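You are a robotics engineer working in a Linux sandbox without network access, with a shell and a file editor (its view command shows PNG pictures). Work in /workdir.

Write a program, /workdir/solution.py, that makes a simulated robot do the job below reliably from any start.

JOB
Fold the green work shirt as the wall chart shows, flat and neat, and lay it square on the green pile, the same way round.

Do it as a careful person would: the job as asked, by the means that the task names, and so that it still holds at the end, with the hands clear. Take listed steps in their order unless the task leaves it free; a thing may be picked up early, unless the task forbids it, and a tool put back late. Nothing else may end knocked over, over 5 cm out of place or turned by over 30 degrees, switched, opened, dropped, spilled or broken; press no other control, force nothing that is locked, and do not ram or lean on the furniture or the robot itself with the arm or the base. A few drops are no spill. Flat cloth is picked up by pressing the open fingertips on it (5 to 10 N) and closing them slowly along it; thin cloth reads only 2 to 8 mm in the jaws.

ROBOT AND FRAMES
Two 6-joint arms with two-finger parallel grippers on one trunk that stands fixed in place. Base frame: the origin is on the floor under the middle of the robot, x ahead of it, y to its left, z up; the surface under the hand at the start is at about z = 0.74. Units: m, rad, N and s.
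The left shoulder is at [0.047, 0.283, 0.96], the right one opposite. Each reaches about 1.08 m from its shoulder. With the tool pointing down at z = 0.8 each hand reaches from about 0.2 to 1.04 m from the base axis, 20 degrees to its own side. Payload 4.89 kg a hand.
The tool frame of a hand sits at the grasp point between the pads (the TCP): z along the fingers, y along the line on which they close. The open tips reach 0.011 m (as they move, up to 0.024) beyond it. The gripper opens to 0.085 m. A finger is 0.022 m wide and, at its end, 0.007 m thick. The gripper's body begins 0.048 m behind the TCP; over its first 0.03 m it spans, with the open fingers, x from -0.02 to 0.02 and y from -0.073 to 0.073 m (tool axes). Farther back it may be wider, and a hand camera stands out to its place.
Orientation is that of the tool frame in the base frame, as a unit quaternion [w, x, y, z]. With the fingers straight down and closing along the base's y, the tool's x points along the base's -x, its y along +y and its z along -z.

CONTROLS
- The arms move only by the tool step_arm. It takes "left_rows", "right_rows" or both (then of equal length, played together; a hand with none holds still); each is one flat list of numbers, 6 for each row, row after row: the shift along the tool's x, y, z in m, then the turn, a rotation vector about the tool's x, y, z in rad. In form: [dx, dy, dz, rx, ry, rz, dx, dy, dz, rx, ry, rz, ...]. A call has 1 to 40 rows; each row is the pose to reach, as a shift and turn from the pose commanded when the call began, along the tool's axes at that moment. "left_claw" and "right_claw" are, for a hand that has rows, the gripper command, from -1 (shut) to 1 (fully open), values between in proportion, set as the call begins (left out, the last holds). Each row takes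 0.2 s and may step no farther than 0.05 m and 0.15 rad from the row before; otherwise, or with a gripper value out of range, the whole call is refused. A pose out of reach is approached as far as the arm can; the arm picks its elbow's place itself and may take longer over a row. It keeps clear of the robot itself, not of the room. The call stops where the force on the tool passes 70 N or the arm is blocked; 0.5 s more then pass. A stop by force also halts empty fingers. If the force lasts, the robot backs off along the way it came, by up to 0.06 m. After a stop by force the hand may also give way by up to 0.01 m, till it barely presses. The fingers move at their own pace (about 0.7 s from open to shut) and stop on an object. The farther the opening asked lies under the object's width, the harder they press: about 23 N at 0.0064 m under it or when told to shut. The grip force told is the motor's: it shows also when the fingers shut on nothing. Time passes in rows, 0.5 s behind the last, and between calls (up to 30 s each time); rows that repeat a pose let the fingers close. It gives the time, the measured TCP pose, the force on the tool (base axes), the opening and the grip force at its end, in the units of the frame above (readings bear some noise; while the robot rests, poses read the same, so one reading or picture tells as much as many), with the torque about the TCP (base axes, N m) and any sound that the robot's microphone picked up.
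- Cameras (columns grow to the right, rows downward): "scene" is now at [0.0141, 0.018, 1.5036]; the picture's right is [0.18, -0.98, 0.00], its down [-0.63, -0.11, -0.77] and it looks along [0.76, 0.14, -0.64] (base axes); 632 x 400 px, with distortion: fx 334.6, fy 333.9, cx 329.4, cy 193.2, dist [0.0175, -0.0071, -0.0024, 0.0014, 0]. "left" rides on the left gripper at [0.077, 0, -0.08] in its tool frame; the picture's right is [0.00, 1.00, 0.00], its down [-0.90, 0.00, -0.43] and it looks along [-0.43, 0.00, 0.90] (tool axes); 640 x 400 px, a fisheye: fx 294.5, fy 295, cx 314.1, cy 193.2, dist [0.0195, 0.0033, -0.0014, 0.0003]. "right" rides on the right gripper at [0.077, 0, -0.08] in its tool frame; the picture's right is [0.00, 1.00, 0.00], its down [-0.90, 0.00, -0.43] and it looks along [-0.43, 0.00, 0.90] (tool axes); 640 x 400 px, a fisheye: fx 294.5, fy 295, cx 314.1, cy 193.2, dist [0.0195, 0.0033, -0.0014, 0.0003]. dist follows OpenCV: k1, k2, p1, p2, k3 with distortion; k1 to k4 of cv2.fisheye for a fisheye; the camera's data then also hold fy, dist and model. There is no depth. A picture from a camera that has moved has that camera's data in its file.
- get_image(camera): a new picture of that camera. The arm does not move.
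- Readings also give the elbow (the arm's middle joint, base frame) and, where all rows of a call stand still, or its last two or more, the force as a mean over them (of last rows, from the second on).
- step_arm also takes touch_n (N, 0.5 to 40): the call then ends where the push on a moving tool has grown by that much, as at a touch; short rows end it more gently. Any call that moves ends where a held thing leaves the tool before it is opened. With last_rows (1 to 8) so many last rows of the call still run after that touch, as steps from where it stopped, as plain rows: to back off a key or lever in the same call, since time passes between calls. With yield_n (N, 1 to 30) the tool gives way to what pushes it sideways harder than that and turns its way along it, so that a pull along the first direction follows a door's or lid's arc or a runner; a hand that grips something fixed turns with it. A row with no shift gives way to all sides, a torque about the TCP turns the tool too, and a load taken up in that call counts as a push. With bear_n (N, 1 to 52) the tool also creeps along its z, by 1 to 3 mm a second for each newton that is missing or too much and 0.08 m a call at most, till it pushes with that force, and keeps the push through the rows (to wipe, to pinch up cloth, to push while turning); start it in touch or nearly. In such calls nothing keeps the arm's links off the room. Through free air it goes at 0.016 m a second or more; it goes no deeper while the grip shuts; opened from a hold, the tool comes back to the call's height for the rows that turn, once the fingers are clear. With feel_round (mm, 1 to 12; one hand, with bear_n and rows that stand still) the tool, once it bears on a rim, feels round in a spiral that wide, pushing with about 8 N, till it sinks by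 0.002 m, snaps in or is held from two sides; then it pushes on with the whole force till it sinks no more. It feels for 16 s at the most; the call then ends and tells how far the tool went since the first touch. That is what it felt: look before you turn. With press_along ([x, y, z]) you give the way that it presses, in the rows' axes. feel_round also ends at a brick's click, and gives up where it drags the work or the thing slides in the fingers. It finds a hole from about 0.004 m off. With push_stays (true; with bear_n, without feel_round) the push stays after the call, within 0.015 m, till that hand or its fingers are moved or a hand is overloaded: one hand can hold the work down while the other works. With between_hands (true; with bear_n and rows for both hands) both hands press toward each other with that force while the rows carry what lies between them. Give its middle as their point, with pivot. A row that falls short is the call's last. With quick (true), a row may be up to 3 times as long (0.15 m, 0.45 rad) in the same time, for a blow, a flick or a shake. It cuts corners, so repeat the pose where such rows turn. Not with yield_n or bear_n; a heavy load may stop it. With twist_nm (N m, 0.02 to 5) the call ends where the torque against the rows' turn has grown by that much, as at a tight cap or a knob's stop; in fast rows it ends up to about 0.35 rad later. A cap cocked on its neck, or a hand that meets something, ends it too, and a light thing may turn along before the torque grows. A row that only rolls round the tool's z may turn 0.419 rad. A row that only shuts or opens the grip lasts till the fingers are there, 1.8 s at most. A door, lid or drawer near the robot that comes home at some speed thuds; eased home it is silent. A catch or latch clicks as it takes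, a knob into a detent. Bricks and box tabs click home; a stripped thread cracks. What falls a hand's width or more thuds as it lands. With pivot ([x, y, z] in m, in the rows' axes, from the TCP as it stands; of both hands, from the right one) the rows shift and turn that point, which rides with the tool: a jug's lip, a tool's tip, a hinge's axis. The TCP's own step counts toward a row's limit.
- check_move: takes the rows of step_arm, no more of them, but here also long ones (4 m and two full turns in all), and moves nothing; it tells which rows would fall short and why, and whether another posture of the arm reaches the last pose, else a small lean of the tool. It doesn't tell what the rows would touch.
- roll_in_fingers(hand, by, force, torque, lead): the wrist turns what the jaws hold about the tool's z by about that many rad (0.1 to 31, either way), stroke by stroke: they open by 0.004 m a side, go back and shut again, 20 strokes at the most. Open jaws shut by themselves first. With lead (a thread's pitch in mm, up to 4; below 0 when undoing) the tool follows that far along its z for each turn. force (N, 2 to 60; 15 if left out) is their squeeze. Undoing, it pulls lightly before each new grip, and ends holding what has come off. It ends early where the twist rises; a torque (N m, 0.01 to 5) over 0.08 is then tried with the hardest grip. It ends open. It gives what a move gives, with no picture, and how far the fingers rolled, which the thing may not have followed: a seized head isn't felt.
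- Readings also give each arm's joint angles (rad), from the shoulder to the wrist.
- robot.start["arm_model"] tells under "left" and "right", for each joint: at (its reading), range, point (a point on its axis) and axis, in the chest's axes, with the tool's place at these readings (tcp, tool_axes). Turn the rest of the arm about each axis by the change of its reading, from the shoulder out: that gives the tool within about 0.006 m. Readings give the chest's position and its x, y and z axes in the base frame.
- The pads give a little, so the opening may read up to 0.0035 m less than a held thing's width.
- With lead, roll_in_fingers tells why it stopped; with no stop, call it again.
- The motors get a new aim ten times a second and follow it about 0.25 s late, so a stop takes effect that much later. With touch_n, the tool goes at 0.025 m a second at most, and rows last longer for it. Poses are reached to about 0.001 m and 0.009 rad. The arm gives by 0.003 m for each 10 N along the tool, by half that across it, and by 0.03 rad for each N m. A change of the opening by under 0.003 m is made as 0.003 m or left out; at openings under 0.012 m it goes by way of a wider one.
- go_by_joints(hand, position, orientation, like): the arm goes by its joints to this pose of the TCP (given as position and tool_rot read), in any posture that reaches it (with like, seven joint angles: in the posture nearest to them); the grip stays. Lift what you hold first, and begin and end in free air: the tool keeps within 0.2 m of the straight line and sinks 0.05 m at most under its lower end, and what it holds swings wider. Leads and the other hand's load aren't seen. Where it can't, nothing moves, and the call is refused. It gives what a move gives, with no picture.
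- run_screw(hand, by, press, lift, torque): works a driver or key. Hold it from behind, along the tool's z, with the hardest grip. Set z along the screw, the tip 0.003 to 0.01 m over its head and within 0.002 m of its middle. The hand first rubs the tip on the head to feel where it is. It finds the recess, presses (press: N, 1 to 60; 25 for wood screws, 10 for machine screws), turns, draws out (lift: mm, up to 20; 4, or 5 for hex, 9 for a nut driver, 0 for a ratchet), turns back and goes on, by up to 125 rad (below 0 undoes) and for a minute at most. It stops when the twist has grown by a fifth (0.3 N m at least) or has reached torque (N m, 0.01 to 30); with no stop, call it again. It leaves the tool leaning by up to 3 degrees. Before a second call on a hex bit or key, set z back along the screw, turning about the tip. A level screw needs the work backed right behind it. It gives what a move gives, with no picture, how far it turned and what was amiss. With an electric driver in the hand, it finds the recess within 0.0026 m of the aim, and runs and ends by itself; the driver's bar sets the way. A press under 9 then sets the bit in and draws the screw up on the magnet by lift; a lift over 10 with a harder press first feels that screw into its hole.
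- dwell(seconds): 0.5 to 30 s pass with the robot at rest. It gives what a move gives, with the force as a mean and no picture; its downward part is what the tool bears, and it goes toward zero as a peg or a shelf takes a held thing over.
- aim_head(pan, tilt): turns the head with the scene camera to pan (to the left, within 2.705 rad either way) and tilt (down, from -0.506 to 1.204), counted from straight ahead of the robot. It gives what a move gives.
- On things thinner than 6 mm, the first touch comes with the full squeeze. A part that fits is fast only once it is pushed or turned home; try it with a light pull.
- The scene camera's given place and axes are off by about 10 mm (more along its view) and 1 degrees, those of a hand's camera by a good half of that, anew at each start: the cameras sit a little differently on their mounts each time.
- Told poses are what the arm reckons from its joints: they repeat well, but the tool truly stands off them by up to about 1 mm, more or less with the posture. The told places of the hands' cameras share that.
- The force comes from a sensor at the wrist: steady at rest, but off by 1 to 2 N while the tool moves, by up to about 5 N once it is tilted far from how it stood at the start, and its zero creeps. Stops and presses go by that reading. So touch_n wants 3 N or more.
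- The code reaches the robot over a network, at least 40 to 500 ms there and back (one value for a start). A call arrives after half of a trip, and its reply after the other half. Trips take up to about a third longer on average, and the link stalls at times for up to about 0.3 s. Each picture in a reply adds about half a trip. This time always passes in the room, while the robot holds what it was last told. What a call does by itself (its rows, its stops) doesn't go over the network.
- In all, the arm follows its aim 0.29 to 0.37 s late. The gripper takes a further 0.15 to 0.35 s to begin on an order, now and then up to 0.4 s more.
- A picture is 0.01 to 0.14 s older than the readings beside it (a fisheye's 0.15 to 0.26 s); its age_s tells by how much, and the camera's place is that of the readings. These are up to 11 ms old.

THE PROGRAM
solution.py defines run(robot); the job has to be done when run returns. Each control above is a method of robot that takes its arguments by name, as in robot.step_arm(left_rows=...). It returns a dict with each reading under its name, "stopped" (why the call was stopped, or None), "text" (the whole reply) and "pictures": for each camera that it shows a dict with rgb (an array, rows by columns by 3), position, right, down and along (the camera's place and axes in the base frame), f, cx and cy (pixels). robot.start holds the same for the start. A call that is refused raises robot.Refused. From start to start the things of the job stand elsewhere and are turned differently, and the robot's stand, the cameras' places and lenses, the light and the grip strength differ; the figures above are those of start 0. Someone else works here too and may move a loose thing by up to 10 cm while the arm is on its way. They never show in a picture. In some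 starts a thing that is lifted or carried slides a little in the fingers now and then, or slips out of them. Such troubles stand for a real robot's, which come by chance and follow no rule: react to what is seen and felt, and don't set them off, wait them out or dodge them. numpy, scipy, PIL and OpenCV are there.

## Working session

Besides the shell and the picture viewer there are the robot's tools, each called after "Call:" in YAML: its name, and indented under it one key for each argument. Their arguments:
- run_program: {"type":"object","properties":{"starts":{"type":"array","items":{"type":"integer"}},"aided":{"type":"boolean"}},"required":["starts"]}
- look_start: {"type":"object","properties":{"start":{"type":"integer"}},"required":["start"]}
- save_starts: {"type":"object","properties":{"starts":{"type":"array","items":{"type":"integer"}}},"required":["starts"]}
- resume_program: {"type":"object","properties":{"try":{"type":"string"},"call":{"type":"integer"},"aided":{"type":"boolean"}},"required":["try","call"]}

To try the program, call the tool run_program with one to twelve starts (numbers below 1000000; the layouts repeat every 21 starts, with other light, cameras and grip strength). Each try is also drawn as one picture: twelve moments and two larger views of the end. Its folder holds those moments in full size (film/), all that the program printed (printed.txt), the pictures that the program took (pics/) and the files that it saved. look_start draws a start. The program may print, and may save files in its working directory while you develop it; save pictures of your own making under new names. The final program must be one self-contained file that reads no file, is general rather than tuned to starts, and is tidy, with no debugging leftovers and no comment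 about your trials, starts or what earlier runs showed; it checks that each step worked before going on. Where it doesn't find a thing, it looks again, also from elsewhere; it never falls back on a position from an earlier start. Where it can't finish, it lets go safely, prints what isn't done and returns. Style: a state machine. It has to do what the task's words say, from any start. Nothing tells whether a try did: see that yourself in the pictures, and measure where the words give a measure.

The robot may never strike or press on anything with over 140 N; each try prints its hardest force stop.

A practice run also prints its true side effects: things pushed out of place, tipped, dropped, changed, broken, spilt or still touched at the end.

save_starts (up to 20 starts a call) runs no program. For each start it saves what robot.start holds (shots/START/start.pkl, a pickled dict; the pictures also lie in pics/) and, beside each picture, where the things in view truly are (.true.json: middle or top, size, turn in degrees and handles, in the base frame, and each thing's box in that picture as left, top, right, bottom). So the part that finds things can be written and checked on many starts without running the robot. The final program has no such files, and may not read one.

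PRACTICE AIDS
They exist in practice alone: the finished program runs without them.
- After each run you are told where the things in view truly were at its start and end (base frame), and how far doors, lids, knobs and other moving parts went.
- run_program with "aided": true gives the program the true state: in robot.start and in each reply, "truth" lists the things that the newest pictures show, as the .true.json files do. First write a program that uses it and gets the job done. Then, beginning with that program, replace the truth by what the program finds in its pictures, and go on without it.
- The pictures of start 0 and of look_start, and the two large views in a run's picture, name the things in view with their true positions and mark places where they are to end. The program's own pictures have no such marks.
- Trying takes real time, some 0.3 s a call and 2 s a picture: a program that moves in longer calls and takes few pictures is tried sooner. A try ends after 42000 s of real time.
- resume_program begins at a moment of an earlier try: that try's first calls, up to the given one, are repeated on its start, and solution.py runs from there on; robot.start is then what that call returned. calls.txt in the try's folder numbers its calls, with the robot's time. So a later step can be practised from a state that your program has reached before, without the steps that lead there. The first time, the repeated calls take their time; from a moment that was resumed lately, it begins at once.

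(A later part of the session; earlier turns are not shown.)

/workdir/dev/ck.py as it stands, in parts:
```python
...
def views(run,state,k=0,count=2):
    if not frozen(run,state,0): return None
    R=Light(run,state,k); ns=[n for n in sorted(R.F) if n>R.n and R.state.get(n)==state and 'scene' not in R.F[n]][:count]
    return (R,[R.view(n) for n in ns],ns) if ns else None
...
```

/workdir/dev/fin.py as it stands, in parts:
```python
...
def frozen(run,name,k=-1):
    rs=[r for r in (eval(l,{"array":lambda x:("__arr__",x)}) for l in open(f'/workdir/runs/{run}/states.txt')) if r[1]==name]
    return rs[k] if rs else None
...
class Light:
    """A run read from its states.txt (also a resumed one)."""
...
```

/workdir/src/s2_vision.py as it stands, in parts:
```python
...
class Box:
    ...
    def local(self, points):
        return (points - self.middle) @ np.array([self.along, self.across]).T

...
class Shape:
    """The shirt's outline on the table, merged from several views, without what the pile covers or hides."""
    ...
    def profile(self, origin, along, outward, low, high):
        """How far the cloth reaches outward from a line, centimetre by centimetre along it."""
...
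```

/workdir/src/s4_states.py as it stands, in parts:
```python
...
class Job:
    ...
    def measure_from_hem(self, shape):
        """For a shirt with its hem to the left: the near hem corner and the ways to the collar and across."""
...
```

```bash
cd /workdir/dev; python f3.py 019_start63 019_start66 019_start78 | cut -c1-260 | awk 'NR<75'; sed -n 140,175p ../sim/world.py
```

```text
019_start63
   101 turn_o fold [-0.051 -0.312] sh [-0.036 -0.301] neck [-0.192  0.234] z-0.037 hem [-0.225 -0.106] mid -0.177 top -0.005  l [-0.28   0.273] z-0.022 F[-0.4 -0.1  5.4] w0.0857 r [-0.06   0.275] z-0.023 F[-1.  -0.4  6.5] w0.0853
   102 turn_o fold [-0.318 -0.045] sh [-0.038 -0.303] neck [-0.19   0.252] z-0.028 hem [-0.227 -0.104] mid -0.177 top 0.005  l [-0.28   0.273] z-0.009 F[-0.9  1.7  9.1] w0.0082 r [-0.06   0.275] z-0.007 F[-1.6  2.   9.2] w0.0085
   103 turn_o fold [-0.239 -0.274] sh [-0.207 -0.263] neck [-0.275  0.023] z0.323 hem [-0.246 -0.25 ] mid -0.247 top 0.351  l [-0.252  0.111] z0.341 F[-0.1 -1.4 -0.7] w0.0068 r [-0.261 -0.113] z0.339 F[-0.4  1.3 -0.9] w0.0075
   105 turn_o fold [-0.176 -0.178] sh [0.097 0.096] neck [0.076 0.025] z0.046 hem [0.116 0.103] mid -0.030 top 0.060  l [0.098 0.119] z0.053 F[-1.2 -1.5 -0.4] w0.0071 r [ 0.099 -0.111] z0.051 F[-1.2  0.1  0.8] w0.0075
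   107 draw_c fold [-0.177 -0.179] sh [0.142 0.136] neck [0.147 0.026] z0.002 hem [0.131 0.108] mid -0.029 top 0.036  l [-0.05  0.3 ] z0.404 F[0.2 0.  0.1] w0.0449 r [0.002 0.   ] z0.404 F[-0.4 -0.3 -0.5] w0.0456
   111 draw_c fold [-0.177 -0.179] sh [0.142 0.136] neck [0.147 0.026] z0.002 hem [0.131 0.108] mid -0.029 top 0.036  r [0.146 0.018] z0.019 F[-0.1 -0.1  0.7] w0.0704
   112 draw_c fold [-0.177 -0.179] sh [0.143 0.136] neck [0.148 0.026] z0.002 hem [0.131 0.108] mid -0.029 top 0.036  r [0.146 0.018] z0.018 F[-2.1 -0.6  7.6] w0.0711
   113 draw_c fold [-0.177 -0.178] sh [0.142 0.143] neck [0.159 0.011] z0.002 hem [0.132 0.109] mid -0.028 top 0.036  r [0.159 0.   ] z0.018 F[-1.9  1.8  4.5] w0.0711
   115 smooth fold [-0.177 -0.178] sh [0.142 0.139] neck [0.157 0.014] z0.002 hem [0.132 0.108] mid -0.028 top 0.034  r [-0.03  -0.002] z0.036 F[ 0.5 -0.1  1.8] w0.0452
   116 smooth fold [-0.177 -0.18 ] sh [0.141 0.139] neck [0.157 0.014] z0.002 hem [0.132 0.108] mid -0.028 top 0.034  r [-0.03  -0.002] z0.034 F[ 0.3 -0.4  2.6] w0.0452
   117 smooth fold [-0.177 -0.178] sh [0.142 0.139] neck [0.157 0.014] z0.002 hem [0.132 0.109] mid -0.028 top 0.034  r [-0.085  0.001] z0.037 F[-0.5  0.1  0.4] w0.0452
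   118 smooth fold [-0.176 -0.18 ] sh [0.142 0.139] neck [0.157 0.014] z0.002 hem [0.132 0.109] mid -0.028 top 0.033  r [-0.085  0.001] z0.034 F[-0.1 -0.8  1.4] w0.0452
   119 smooth fold [-0.177 -0.179] sh [0.142 0.139] neck [0.157 0.014] z0.002 hem [0.132 0.109] mid -0.028 top 0.034  r [-0.13 -0.  ] z0.038 F[-0.5 -0.2  0.4] w0.0452
   120 smooth fold [-0.176 -0.178] sh [0.142 0.139] neck [0.157 0.014] z0.002 hem [0.132 0.109] mid -0.028 top 0.034  r [-0.13 -0.  ] z0.034 F[-0.3 -0.5  0.9] w0.0452
   122 smooth fold [-0.176 -0.179] sh [0.142 0.139] neck [0.156 0.014] z0.002 hem [0.132 0.109] mid -0.028 top 0.032  l [-0.03  0.11] z0.036 F[ 0.4 -0.6  2.2] w0.0452 r [-0.03 -0.11] z0.036 F[-0.4  0.8  1.6] w0.0452
   123 smooth fold [-0.176 -0.179] sh [0.142 0.138] neck [0.156 0.015] z0.002 hem [0.132 0.108] mid -0.028 top 0.032  l [-0.03  0.11] z0.033 F[ 0.7 -0.6  3.5] w0.0452 r [-0.03 -0.11] z0.033 F[-0.2  0.1  2.7] w0.0452
   124 smooth fold [-0.177 -0.18 ] sh [0.142 0.138] neck [0.156 0.015] z0.002 hem [0.132 0.108] mid -0.029 top 0.034  l [-0.095  0.118] z0.034 F[-0.   0.1  1.5] w0.0452 r [-0.095 -0.119] z0.035 F[-0.2  0.3  1. ] w0.0452
   125 smooth fold [-0.176 -0.18 ] sh [0.142 0.138] neck [0.156 0.015] z0.002 hem [0.132 0.108] mid -0.029 top 0.034  l [-0.095  0.118] z0.032 F[-0.   0.7  3.7] w0.0452 r [-0.095 -0.118] z0.032 F[-0.6 -0.   2.6] w0.0452
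   126 smooth fold [-0.179 -0.181] sh [0.142 0.138] neck [0.156 0.015] z0.002 hem [0.132 0.108] mid -0.029 top 0.034  l [-0.12   0.092] z0.034 F[ 0.4 -0.7  1.9] w0.0452 r [-0.12  -0.095] z0.035 F[ 0.2 -0.1  1.6] w0.0452
   127 smooth fold [-0.179 -0.181] sh [0.142 0.138] neck [0.156 0.015] z0.002 hem [0.132 0.108] mid -0.029 top 0.034  l [-0.12   0.091] z0.033 F[0.9 0.3 4.4] w0.0452 r [-0.12  -0.094] z0.033 F[ 0.3 -0.4  3.8] w0.0452
   128 smooth fold [-0.18  -0.182] sh [0.142 0.138] neck [0.156 0.015] z0.002 hem [0.131 0.108] mid -0.029 top 0.033  l [-0.125  0.118] z0.034 F[0.4 0.2 1.6] w0.0452 r [-0.125 -0.117] z0.035 F[-1.  -0.   0.9] w0.0452
   129 smooth fold [-0.181 -0.182] sh [0.142 0.138] neck [0.156 0.015] z0.002 hem [0.131 0.108] mid -0.029 top 0.033  l [-0.125  0.117] z0.032 F[-0.1 -0.3  3.5] w0.0452 r [-0.125 -0.117] z0.032 F[-0.8 -0.1  2.5] w0.0452
019_start66
   92 turn_o fold [-0.278 -0.326] sh [-0.058  0.007] neck [-0.145  0.211] z-0.037 hem [-0.199 -0.078] mid -0.165 top -0.005  l [-0.251  0.238] z-0.022 F[-0.7  1.2  6.6] w0.0856 r [-0.026  0.276] z-0.023 F[-0.6  0.5  6.7] w0.0856
   93 turn_o fold [-0.287 -0.323] sh [-0.051  0.004] neck [-0.148  0.23 ] z-0.032 hem [-0.203 -0.072] mid -0.161 top -0.002  l [-0.251  0.237] z-0.005 F[ 0.4  1.9 10.4] w0.0116 r [-0.025  0.276] z-0.007 F[-1.7  1.7 10.1] w0.012
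   94 turn_o fold [-0.234 -0.278] sh [-0.218 -0.267] neck [-0.278  0.014] z0.314 hem [-0.247 -0.249] mid -0.253 top 0.344  l [-0.255  0.115] z0.340 F[-0.2 -0.7 -0.8] w0.0096 r [-0.262 -0.117] z0.339 F[-0.   1.6 -0.2] w0.0084
   96 turn_o fold [-0.191 -0.178] sh [0.094 0.099] neck [0.069 0.016] z0.050 hem [0.11 0.09] mid -0.034 top 0.061  l [0.097 0.125] z0.053 F[-2.5 -1.6  0.7] w0.01 r [ 0.096 -0.116] z0.049 F[0.7 2.2 0.7] w0.008
   98 draw_c fold [-0.191 -0.178] sh [0.129 0.139] neck [0.145 0.012] z0.002 hem [0.128 0.093] mid -0.032 top 0.036  l [-0.088  0.291] z0.404 F[-0.7  0.1 -0.3] w0.0448 r [ 0.002 -0.   ] z0.404 F[0.7 0.4 0.2] w0.0448
   102 draw_c fold [-0.191 -0.178] sh [0.129 0.139] neck [0.144 0.013] z0.002 hem [0.127 0.093] mid -0.032 top 0.036  r [0.138 0.008] z0.018 F[ 0.2 -0.7  2.4] w0.07
   104 draw_c fold [-0.189 -0.175] sh [0.131 0.146] neck [0.162 0.008] z0.002 hem [0.128 0.094] mid -0.030 top 0.035  r [0.158 0.001] z0.018 F[-2.9  1.7  5. ] w0.0704
   106 smooth fold [-0.189 -0.176] sh [0.131 0.144] neck [0.157 0.008] z0.002 hem [0.128 0.094] mid -0.031 top 0.035  r [-0.03  -0.001] z0.037 F[0.1 0.3 0.9] w0.0448
   107 smooth fold [-0.189 -0.176] sh [0.131 0.144] neck [0.157 0.008] z0.002 hem [0.128 0.094] mid -0.031 top 0.035  r [-0.03  -0.001] z0.034 F[0.5 0.2 1.6] w0.0448
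   108 smooth fold [-0.189 -0.176] sh [0.131 0.144] neck [0.157 0.008] z0.002 hem [0.128 0.094] mid -0.031 top 0.035  r [-0.085  0.   ] z0.037 F[0.4 0.5 0.9] w0.0448
   109 smooth fold [-0.189 -0.176] sh [0.131 0.144] neck [0.157 0.008] z0.002 hem [0.128 0.094] mid -0.031 top 0.035  r [-0.085  0.   ] z0.035 F[0.5 0.5 1.1] w0.0448
   110 smooth fold [-0.189 -0.176] sh [0.131 0.144] neck [0.157 0.008] z0.002 hem [0.128 0.094] mid -0.031 top 0.035  r [-0.13  0.  ] z0.038 F[0.3 0.3 0.5] w0.0448
   111 smooth fold [-0.189 -0.176] sh [0.131 0.144] neck [0.157 0.008] z0.002 hem [0.128 0.094] mid -0.031 top 0.035  r [-0.13 -0.  ] z0.035 F[0.1 1.1 0.9] w0.0448
   113 smooth fold [-0.189 -0.175] sh [0.13  0.143] neck [0.157 0.007] z0.002 hem [0.128 0.093] mid -0.031 top 0.033  l [-0.03   0.111] z0.036 F[-0.5  0.2  1.7] w0.0448 r [-0.03 -0.11] z0.035 F[0.4 0.7 1.2] w0.0448
   114 smooth fold [-0.188 -0.174] sh [0.13  0.143] neck [0.157 0.007] z0.002 hem [0.128 0.093] mid -0.030 top 0.032  l [-0.03  0.11] z0.034 F[0.  0.4 3.2] w0.0448 r [-0.03 -0.11] z0.033 F[0.4 0.6 2.4] w0.0452
   115 smooth fold [-0.188 -0.174] sh [0.13  0.143] neck [0.156 0.008] z0.002 hem [0.128 0.093] mid -0.031 top 0.030  l [-0.095  0.118] z0.034 F[-0.2 -0.1  1.6] w0.0448 r [-0.095 -0.118] z0.035 F[0.  0.5 2. ] w0.0448
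   116 smooth fold [-0.187 -0.173] sh [0.13  0.143] neck [0.156 0.008] z0.002 hem [0.128 0.093] mid -0.031 top 0.030  l [-0.095  0.118] z0.032 F[-0.2  0.3  3.1] w0.0448 r [-0.095 -0.118] z0.033 F[0.1 0.7 3.1] w0.0448
   117 smooth fold [-0.188 -0.174] sh [0.13  0.143] neck [0.156 0.008] z0.002 hem [0.128 0.094] mid -0.031 top 0.030  l [-0.12   0.091] z0.035 F[-0.   0.1  1.5] w0.0448 r [-0.12  -0.094] z0.034 F[-0.2  1.2  2.3] w0.0448
   118 smooth fold [-0.189 -0.172] sh [0.13  0.143] neck [0.156 0.008] z0.002 hem [0.128 0.094] mid -0.031 top 0.031  l [-0.12   0.091] z0.032 F[-0.4  0.3  5.2] w0.0452 r [-0.12  -0.094] z0.032 F[-0.8  1.4  4.3] w0.0452
   119 smooth fold [-0.192 -0.172] sh [0.13  0.144] neck [0.156 0.008] z0.002 hem [0.128 0.094] mid -0.031 top 0.030  l [-0.125  0.118] z0.034 F[-0.3  0.4  1.4] w0.0448 r [-0.126 -0.117] z0.035 F[0.5 0.8 1.8] w0.0448
   120 smooth fold [-0.192 -0.172] sh [0.13  0.143] neck [0.156 0.008] z0.002 hem [0.128 0.093] mid -0.031 top 0.030  l [-0.126  0.118] z0.031 F[-0.   0.3  4.7] w0.0452 r [-0.125 -0.118] z0.033 F[-0.3  0.4  2.7] w0.0448
019_start78
   92 turn_o fold [-0.047 -0.315] sh [-0.041 -0.298] neck [-0.194  0.193] z-0.037 hem [-0.213 -0.111] mid -0.175 top -0.002  l [-0.285  0.238] z-0.022 F[-1.4 -0.   5.7] w0.0857 r [-0.065  0.234] z-0.023 F[-1.1 -0.   6.5] w0.0857
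   93 turn_o fold [-0.325 -0.04 ] sh [-0.04  -0.301] neck [-0.191  0.217] z-0.034 hem [-0.215 -0.111] mid -0.177 top 0.008  l [-0.284  0.236] z-0.007 F[-0.6  0.5  6.3] w0.0085 r [-0.064  0.234] z-0.008 F[-2.5  2.4  9.4] w0.0085
   94 turn_o fold [-0.277 -0.216] sh [-0.239 -0.277] neck [-0.283  0.019] z0.315 hem [-0.25  -0.266] mid -0.257 top 0.353  l [-0.263  0.111] z0.341 F[ 0.1 -1.9 -1.2] w0.0082 r [-0.272 -0.112] z0.339 F[-0.   2.4  0.2] w0.0082
   96 turn_o fold [-0.19  -0.193] sh [0.078 0.081] neck [0.064 0.021] z0.043 hem [0.104 0.082] mid -0.037 top 0.061  l [0.087 0.119] z0.053 F[-0.6 -2.7  0.4] w0.0082 r [ 0.087 -0.111] z0.051 F[-0.6  2.6 -1.4] w0.0082
   98 draw_c fold [-0.19  -0.194] sh [0.131 0.128] neck [0.141 0.023] z0.002 hem [0.115 0.093] mid -0.035 top 0.039  l [-0.052  0.3  ] z0.405 F[-0.5  0.3 -0.4] w0.0449 r [ 0.002 -0.001] z0.405 F[-0.2 -0.1  0.1] w0.0449
   102 draw_c fold [-0.19  -0.194] sh [0.131 0.128] neck [0.141 0.023] z0.002 hem [0.115 0.093] mid -0.035 top 0.039  r [0.135 0.024] z0.018 F[ 0.3 -0.2  0.7] w0.07
   104 draw_c fold [-0.189 -0.193] sh [0.135 0.13 ] neck [0.16  0.005] z0.002 hem [0.115 0.093] mid -0.033 top 0.041  r [0.158 0.005] z0.018 F[-2.2  1.8  5.5] w0.0704
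   106 smooth fold [-0.19  -0.194] sh [0.132 0.128] neck [0.156 0.006] z0.002 hem [0.115 0.092] mid -0.034 top 0.040  r [-0.03  -0.001] z0.036 F[ 0.4 -0.1  0.8] w0.0449
   107 smooth fold [-0.19  -0.194] sh [0.131 0.128] neck [0.156 0.006] z0.002 hem [0.115 0.092] mid -0.034 top 0.040  r [-0.03  -0.001] z0.033 F[ 0.4 -0.2  2. ] w0.0449
   108 smooth fold [-0.19  -0.194] sh [0.132 0.128] neck [0.156 0.006] z0.002 hem [0.115 0.092] mid -0.034 top 0.040  r [-0.085  0.   ] z0.038 F[0.3 0.  0.9] w0.0449
   109 smooth fold [-0.19  -0.194] sh [0.132 0.128] neck [0.156 0.006] z0.002 hem [0.115 0.092] mid -0.034 top 0.040  r [-0.085 -0.   ] z0.034 F[0.2 0.4 1.2] w0.0449
   110 smooth fold [-0.19  -0.194] sh [0.132 0.128] neck [0.156 0.006] z0.002 hem [0.115 0.092] mid -0.034 top 0.040  r [-0.13  0.  ] z0.038 F[0.2 0.2 0.6] w0.0449
   111 smooth fold [-0.19  -0.194] sh [0.132 0.128] neck [0.156 0.006] z0.002 hem [0.115 0.092] mid -0.034 top 0.040  r [-0.13  0.  ] z0.035 F[0.4 0.  0.5] w0.0449
   113 smooth fold [-0.187 -0.192] sh [0.131 0.128] neck [0.156 0.006] z0.002 hem [0.115 0.092] mid -0.033 top 0.039  l [-0.029  0.109] z0.036 F[ 0.1 -0.1  1.3] w0.0449 r [-0.03 -0.11] z0.035 F[-0.6 -0.   1.3] w0.0449
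   114 smooth fold [-0.187 -0.192] sh [0.131 0.128] neck [0.156 0.006] z0.002 hem [0.115 0.092] mid -0.033 top 0.039  l [-0.029  0.11 ] z0.033 F[0.5 0.6 3. ] w0.0452 r [-0.029 -0.11 ] z0.033 F[-0.3 -0.   3.2] w0.0449
   115 smooth fold [-0.186 -0.192] sh [0.133 0.128] neck [0.156 0.006] z0.002 hem [0.115 0.092] mid -0.034 top 0.035  l [-0.095  0.119] z0.035 F[ 0.8 -0.3  1.7] w0.0449 r [-0.096 -0.118] z0.035 F[ 0.5 -0.1  0.7] w0.0449
   116 smooth fold [-0.183 -0.192] sh [0.133 0.128] neck [0.156 0.006] z0.002 hem [0.115 0.092] mid -0.034 top 0.035  l [-0.095  0.119] z0.033 F[0.6 0.1 3.3] w0.0449 r [-0.096 -0.118] z0.032 F[-0.5  0.3  2.5] w0.0449
   117 smooth fold [-0.185 -0.193] sh [0.132 0.128] neck [0.156 0.007] z0.002 hem [0.115 0.092] mid -0.034 top 0.032  l [-0.121  0.091] z0.034 F[1.  0.1 0.8] w0.0449 r [-0.12  -0.095] z0.034 F[ 0.2 -0.5  2.1] w0.0449
   118 smooth fold [-0.185 -0.193] sh [0.132 0.128] neck [0.156 0.007] z0.002 hem [0.115 0.092] mid -0.034 top 0.031  l [-0.12   0.091] z0.032 F[1.1 0.4 4.8] w0.0452 r [-0.12  -0.094] z0.032 F[ 0.3 -0.9  4.2] w0.0449
   119 smooth fold [-0.187 -0.193] sh [0.134 0.128] neck [0.156 0.007] z0.002 hem [0.115 0.092] mid -0.034 top 0.031  l [-0.125  0.118] z0.034 F[ 0.  -0.1  0.8] w0.0449 r [-0.125 -0.118] z0.035 F[-0.2  0.3  1.7] w0.0449
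   120 smooth fold [-0.188 -0.192] sh [0.134 0.128] neck [0.156 0.007] z0.002 hem [0.115 0.092] mid -0.034 top 0.031  l [-0.125  0.117] z0.032 F[-0.1  0.3  3.6] w0.0449 r [-0.125 -0.118] z0.033 F[-0.3 -0.4  2.4] w0.0449
            if (b[:,0]+r>s.xf+.8).any() or (b[:,1]-r<s.yw).any(): s.say(f'{h} HITS wall')
            if ((b[:,1]+r>s.yp+.18)&(b[:,0]+r>s.xf+.42)&(b[:,0]-r<s.xf+.62)&(b[:,2]-r<.96)).any(): s.say(f'{h} HITS sign')
            if ((b[:,0]-r<.17)&(b[:,2]-r<.8)).any(): s.say(f'{h} HITS platform')
            for p,q,k in s.parts:
                if (np.linalg.norm(b-p,axis=1)<r+q).any() or norm(s.cmd[h][0]-p-[0,0,.015])<q+.02: s.say(f'{h} HITS part')
        if (np.linalg.norm(B[LEFT][:,None]-B[RIGHT],axis=2)-r-r[:,None]).min()<0: s.say('ARMS COLLIDE')
    def step_arm(s,quick=False,bear_n=None,touch_n=None,press_along=None,**k):
        rows={h:np.reshape(k[h+'_rows'],(-1,6)) for h in HANDS if h+'_rows' in k}; m=3 if quick else 1; n=len(next(iter(rows.values()))); assert 1<=n<=40 and not(quick and bear_n)
        for r in rows.values():
            q=np.vstack([np.zeros(6),r]); assert len(r)==n and np.linalg.norm(np.diff(q[:,:3],axis=0),axis=1).max()<=.05*m+1e-9,'shift'
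            assert all(norm(turn_between(turn(a[3:]),turn(b[3:])))<=.15*m+1e-9 for a,b in zip(q,q[1:])),'turn'
        s.idle(.2); s.lost=False; s.ncall+=1; o=dict(s.cmd); stop=None
        if bear_n:
            for _ in range(150):
                go=[h for h in rows if abs(s.press(h,s.cmd[h])-bear_n)>1]
                if not go: break
                for h in go:
                    p,R=s.cmd[h]; s.cmd[h]=(p+R@(vec(0,0,1) if press_along is None else vec(*press_along))*(.0004 if s.press(h,s.cmd[h])<bear_n else -.0004),R)
                s.tick()
            s.idle(.2); o=dict(s.cmd)
        for h in rows:
            if h+'_claw' in k:
                g=(k[h+'_claw']+1)*.0425
                if g!=s.goal[h]: s.goal[h]=g; s.gt[h]=s.t+.3
        for i in range(n):
            a=dict(s.cmd); b={h:(o[h][0]+o[h][1]@r[i,:3],o[h][1]@turn(r[i,3:])) for h,r in rows.items()}; rv={h:turn_between(a[h][1],b[h][1]) for h in rows}
            N=max(10,int(max(norm(b[h][0]-a[h][0]) for h in rows)/.0005)) if touch_n else 10
            for j in range(1,N+1):
                for h in rows: s.cmd[h]=(a[h][0]+(b[h][0]-a[h][0])*j/N,a[h][1]@turn(rv[h]*j/N))
                s.tick()
                if touch_n and (max(s.press(h,s.cmd[h]) for h in rows)>touch_n or s.pull()>touch_n-1.5): stop='touch'; break
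            if i==0 and not any(r[0].any() and abs(r[0]).max()>1e-6 for r in rows.values()) and any(h+'_claw' in k for h in rows):
                while any(abs(s.wid[h]-max(s.goal[h],s.minw[h]))>1e-6 for h in rows): s.tick()
            s.check()
            for h in rows:
                if s.press(h)>30: s.say(f'{h} presses hard')
```

```bash
cd /workdir/dev; cat > lat.py <<'E'
"""lateral symmetry: neck and gear against the packet's middle line"""
from ck import *
for pre in sys.argv[1:]:
  for d in sorted(glob.glob(f'/workdir/runs/{pre}*')):
    run=d.split('/')[-1]
    if not frozen(run,'check',0): continue
    out=[run]
    g=views(run,'fold_hem_up'); R,V,ns=g; s=Shape(V,R.room); o,up,ac=R.job.measure_from_hem(s); T=R.T[ns[-1]]
    near=s.profile(o,up,-ac,.03,.64); far=s.profile(o,up,ac,.03,.64)
    at=lambda p,a,b:np.median(p[(p[:,0]>a)&(p[:,0]<b),1])
    out.append('strip near %s far %s neck %s hemc %s |'%([round(-at(near,a,a+.1),3) for a in(.03,.28,.52)],[round(at(far,a,a+.1),3) for a in(.03,.28,.52)],round((vec(*T['neck'][:2])-o)@ac,3),[round((vec(*q[:2])-o)@ac,3) for q in T['own_corners'][:2]]))
    R=Light(run,'turn_over'); p=R.job.packet; T=R.T[R.n]
    out.append('packet w %.3f neck %.3f |'%(p.width,-p.local(vec(*T['neck'][:2]))[1]))
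    R,V,ns=views(run,'check'); p=R.room.pile; T=R.T[ns[0]]; C=p.local(np.array(T['corners'])[:,:2]); C=C[np.lexsort((C[:,1],C[:,0]>0))]
    out.append('end corners lat %s neck %.3f mid %.3f'%(C[:,1].round(3),p.local(vec(*T['neck'][:2]))[1],p.local(vec(*T['centre'][:2]))[1]))
    print(*out)
E
python lat.py 018 019 | sed 's/np.float64(\([^)]*\))/\1/g'
```

```text
018_start46 strip near [-0.002, 0.003, 0.001] far [0.261, 0.271, 0.271] neck 0.148 hemc [0.09, 0.173] | packet w 0.282 neck 0.009 | end corners lat [-0.138  0.145 -0.134  0.128] neck 0.005 mid 0.004
018_start48 strip near [-0.003, 0.003, -0.005] far [0.268, 0.272, 0.271] neck 0.132 hemc [0.081, 0.186] | packet w 0.274 neck 0.018 | end corners lat [-0.14   0.135 -0.126  0.135] neck 0.009 mid 0.006
018_start49 strip near [-0.003, 0.002, -0.013] far [0.263, 0.27, 0.278] neck 0.118 hemc [0.103, 0.173] | packet w 0.290 neck 0.036 | end corners lat [-0.147  0.134 -0.156  0.136] neck 0.030 mid -0.001
018_start54 strip near [-0.008, 0.002, -0.008] far [0.254, 0.267, 0.27] neck 0.119 hemc [0.082, 0.183] | packet w 0.276 neck 0.022 | end corners lat [-0.152  0.118 -0.125  0.152] neck 0.018 mid 0.003
018_start58 strip near [-0.003, -0.001, -0.002] far [0.255, 0.259, 0.273] neck 0.124 hemc [0.093, 0.169] | packet w 0.273 neck 0.015 | end corners lat [-0.126  0.135 -0.156  0.126] neck 0.003 mid -0.006
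018_start59 strip near [-0.006, 0.001, -0.007] far [0.255, 0.263, 0.274] neck 0.132 hemc [0.094, 0.158] | packet w 0.280 neck -0.002 | end corners lat [-0.132  0.138 -0.133  0.143] neck 0.002 mid -0.005
018_start61 strip near [-0.003, -0.001, -0.006] far [0.262, 0.271, 0.275] neck 0.142 hemc [0.054, 0.155] | packet w 0.279 neck 0.004 | end corners lat [-0.133  0.134 -0.126  0.157] neck 0.005 mid 0.005
018_start62 strip near [-0.004, -0.0, -0.006] far [0.258, 0.271, 0.281] neck 0.156 hemc [0.099, 0.172] | packet w 0.288 neck 0.006 | end corners lat [-0.122  0.15  -0.136  0.155] neck 0.006 mid 0.013
019_start63 strip near [-0.006, 0.0, -0.009] far [0.249, 0.265, 0.272] neck 0.128 hemc [0.094, 0.176] | packet w 0.274 neck 0.021 | end corners lat [-0.141  0.136 -0.111  0.146] neck 0.015 mid 0.009
019_start66 strip near [-0.004, 0.003, -0.004] far [0.251, 0.271, 0.279] neck 0.127 hemc [0.101, 0.176] | packet w 0.283 neck 0.014 | end corners lat [-0.136  0.145 -0.142  0.141] neck 0.008 mid 0.002
019_start78 strip near [-0.005, -0.0, -0.007] far [0.257, 0.265, 0.275] neck 0.125 hemc [0.093, 0.177] | packet w 0.273 neck 0.017 | end corners lat [-0.128  0.132 -0.122  0.148] neck 0.007 mid 0.005
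```

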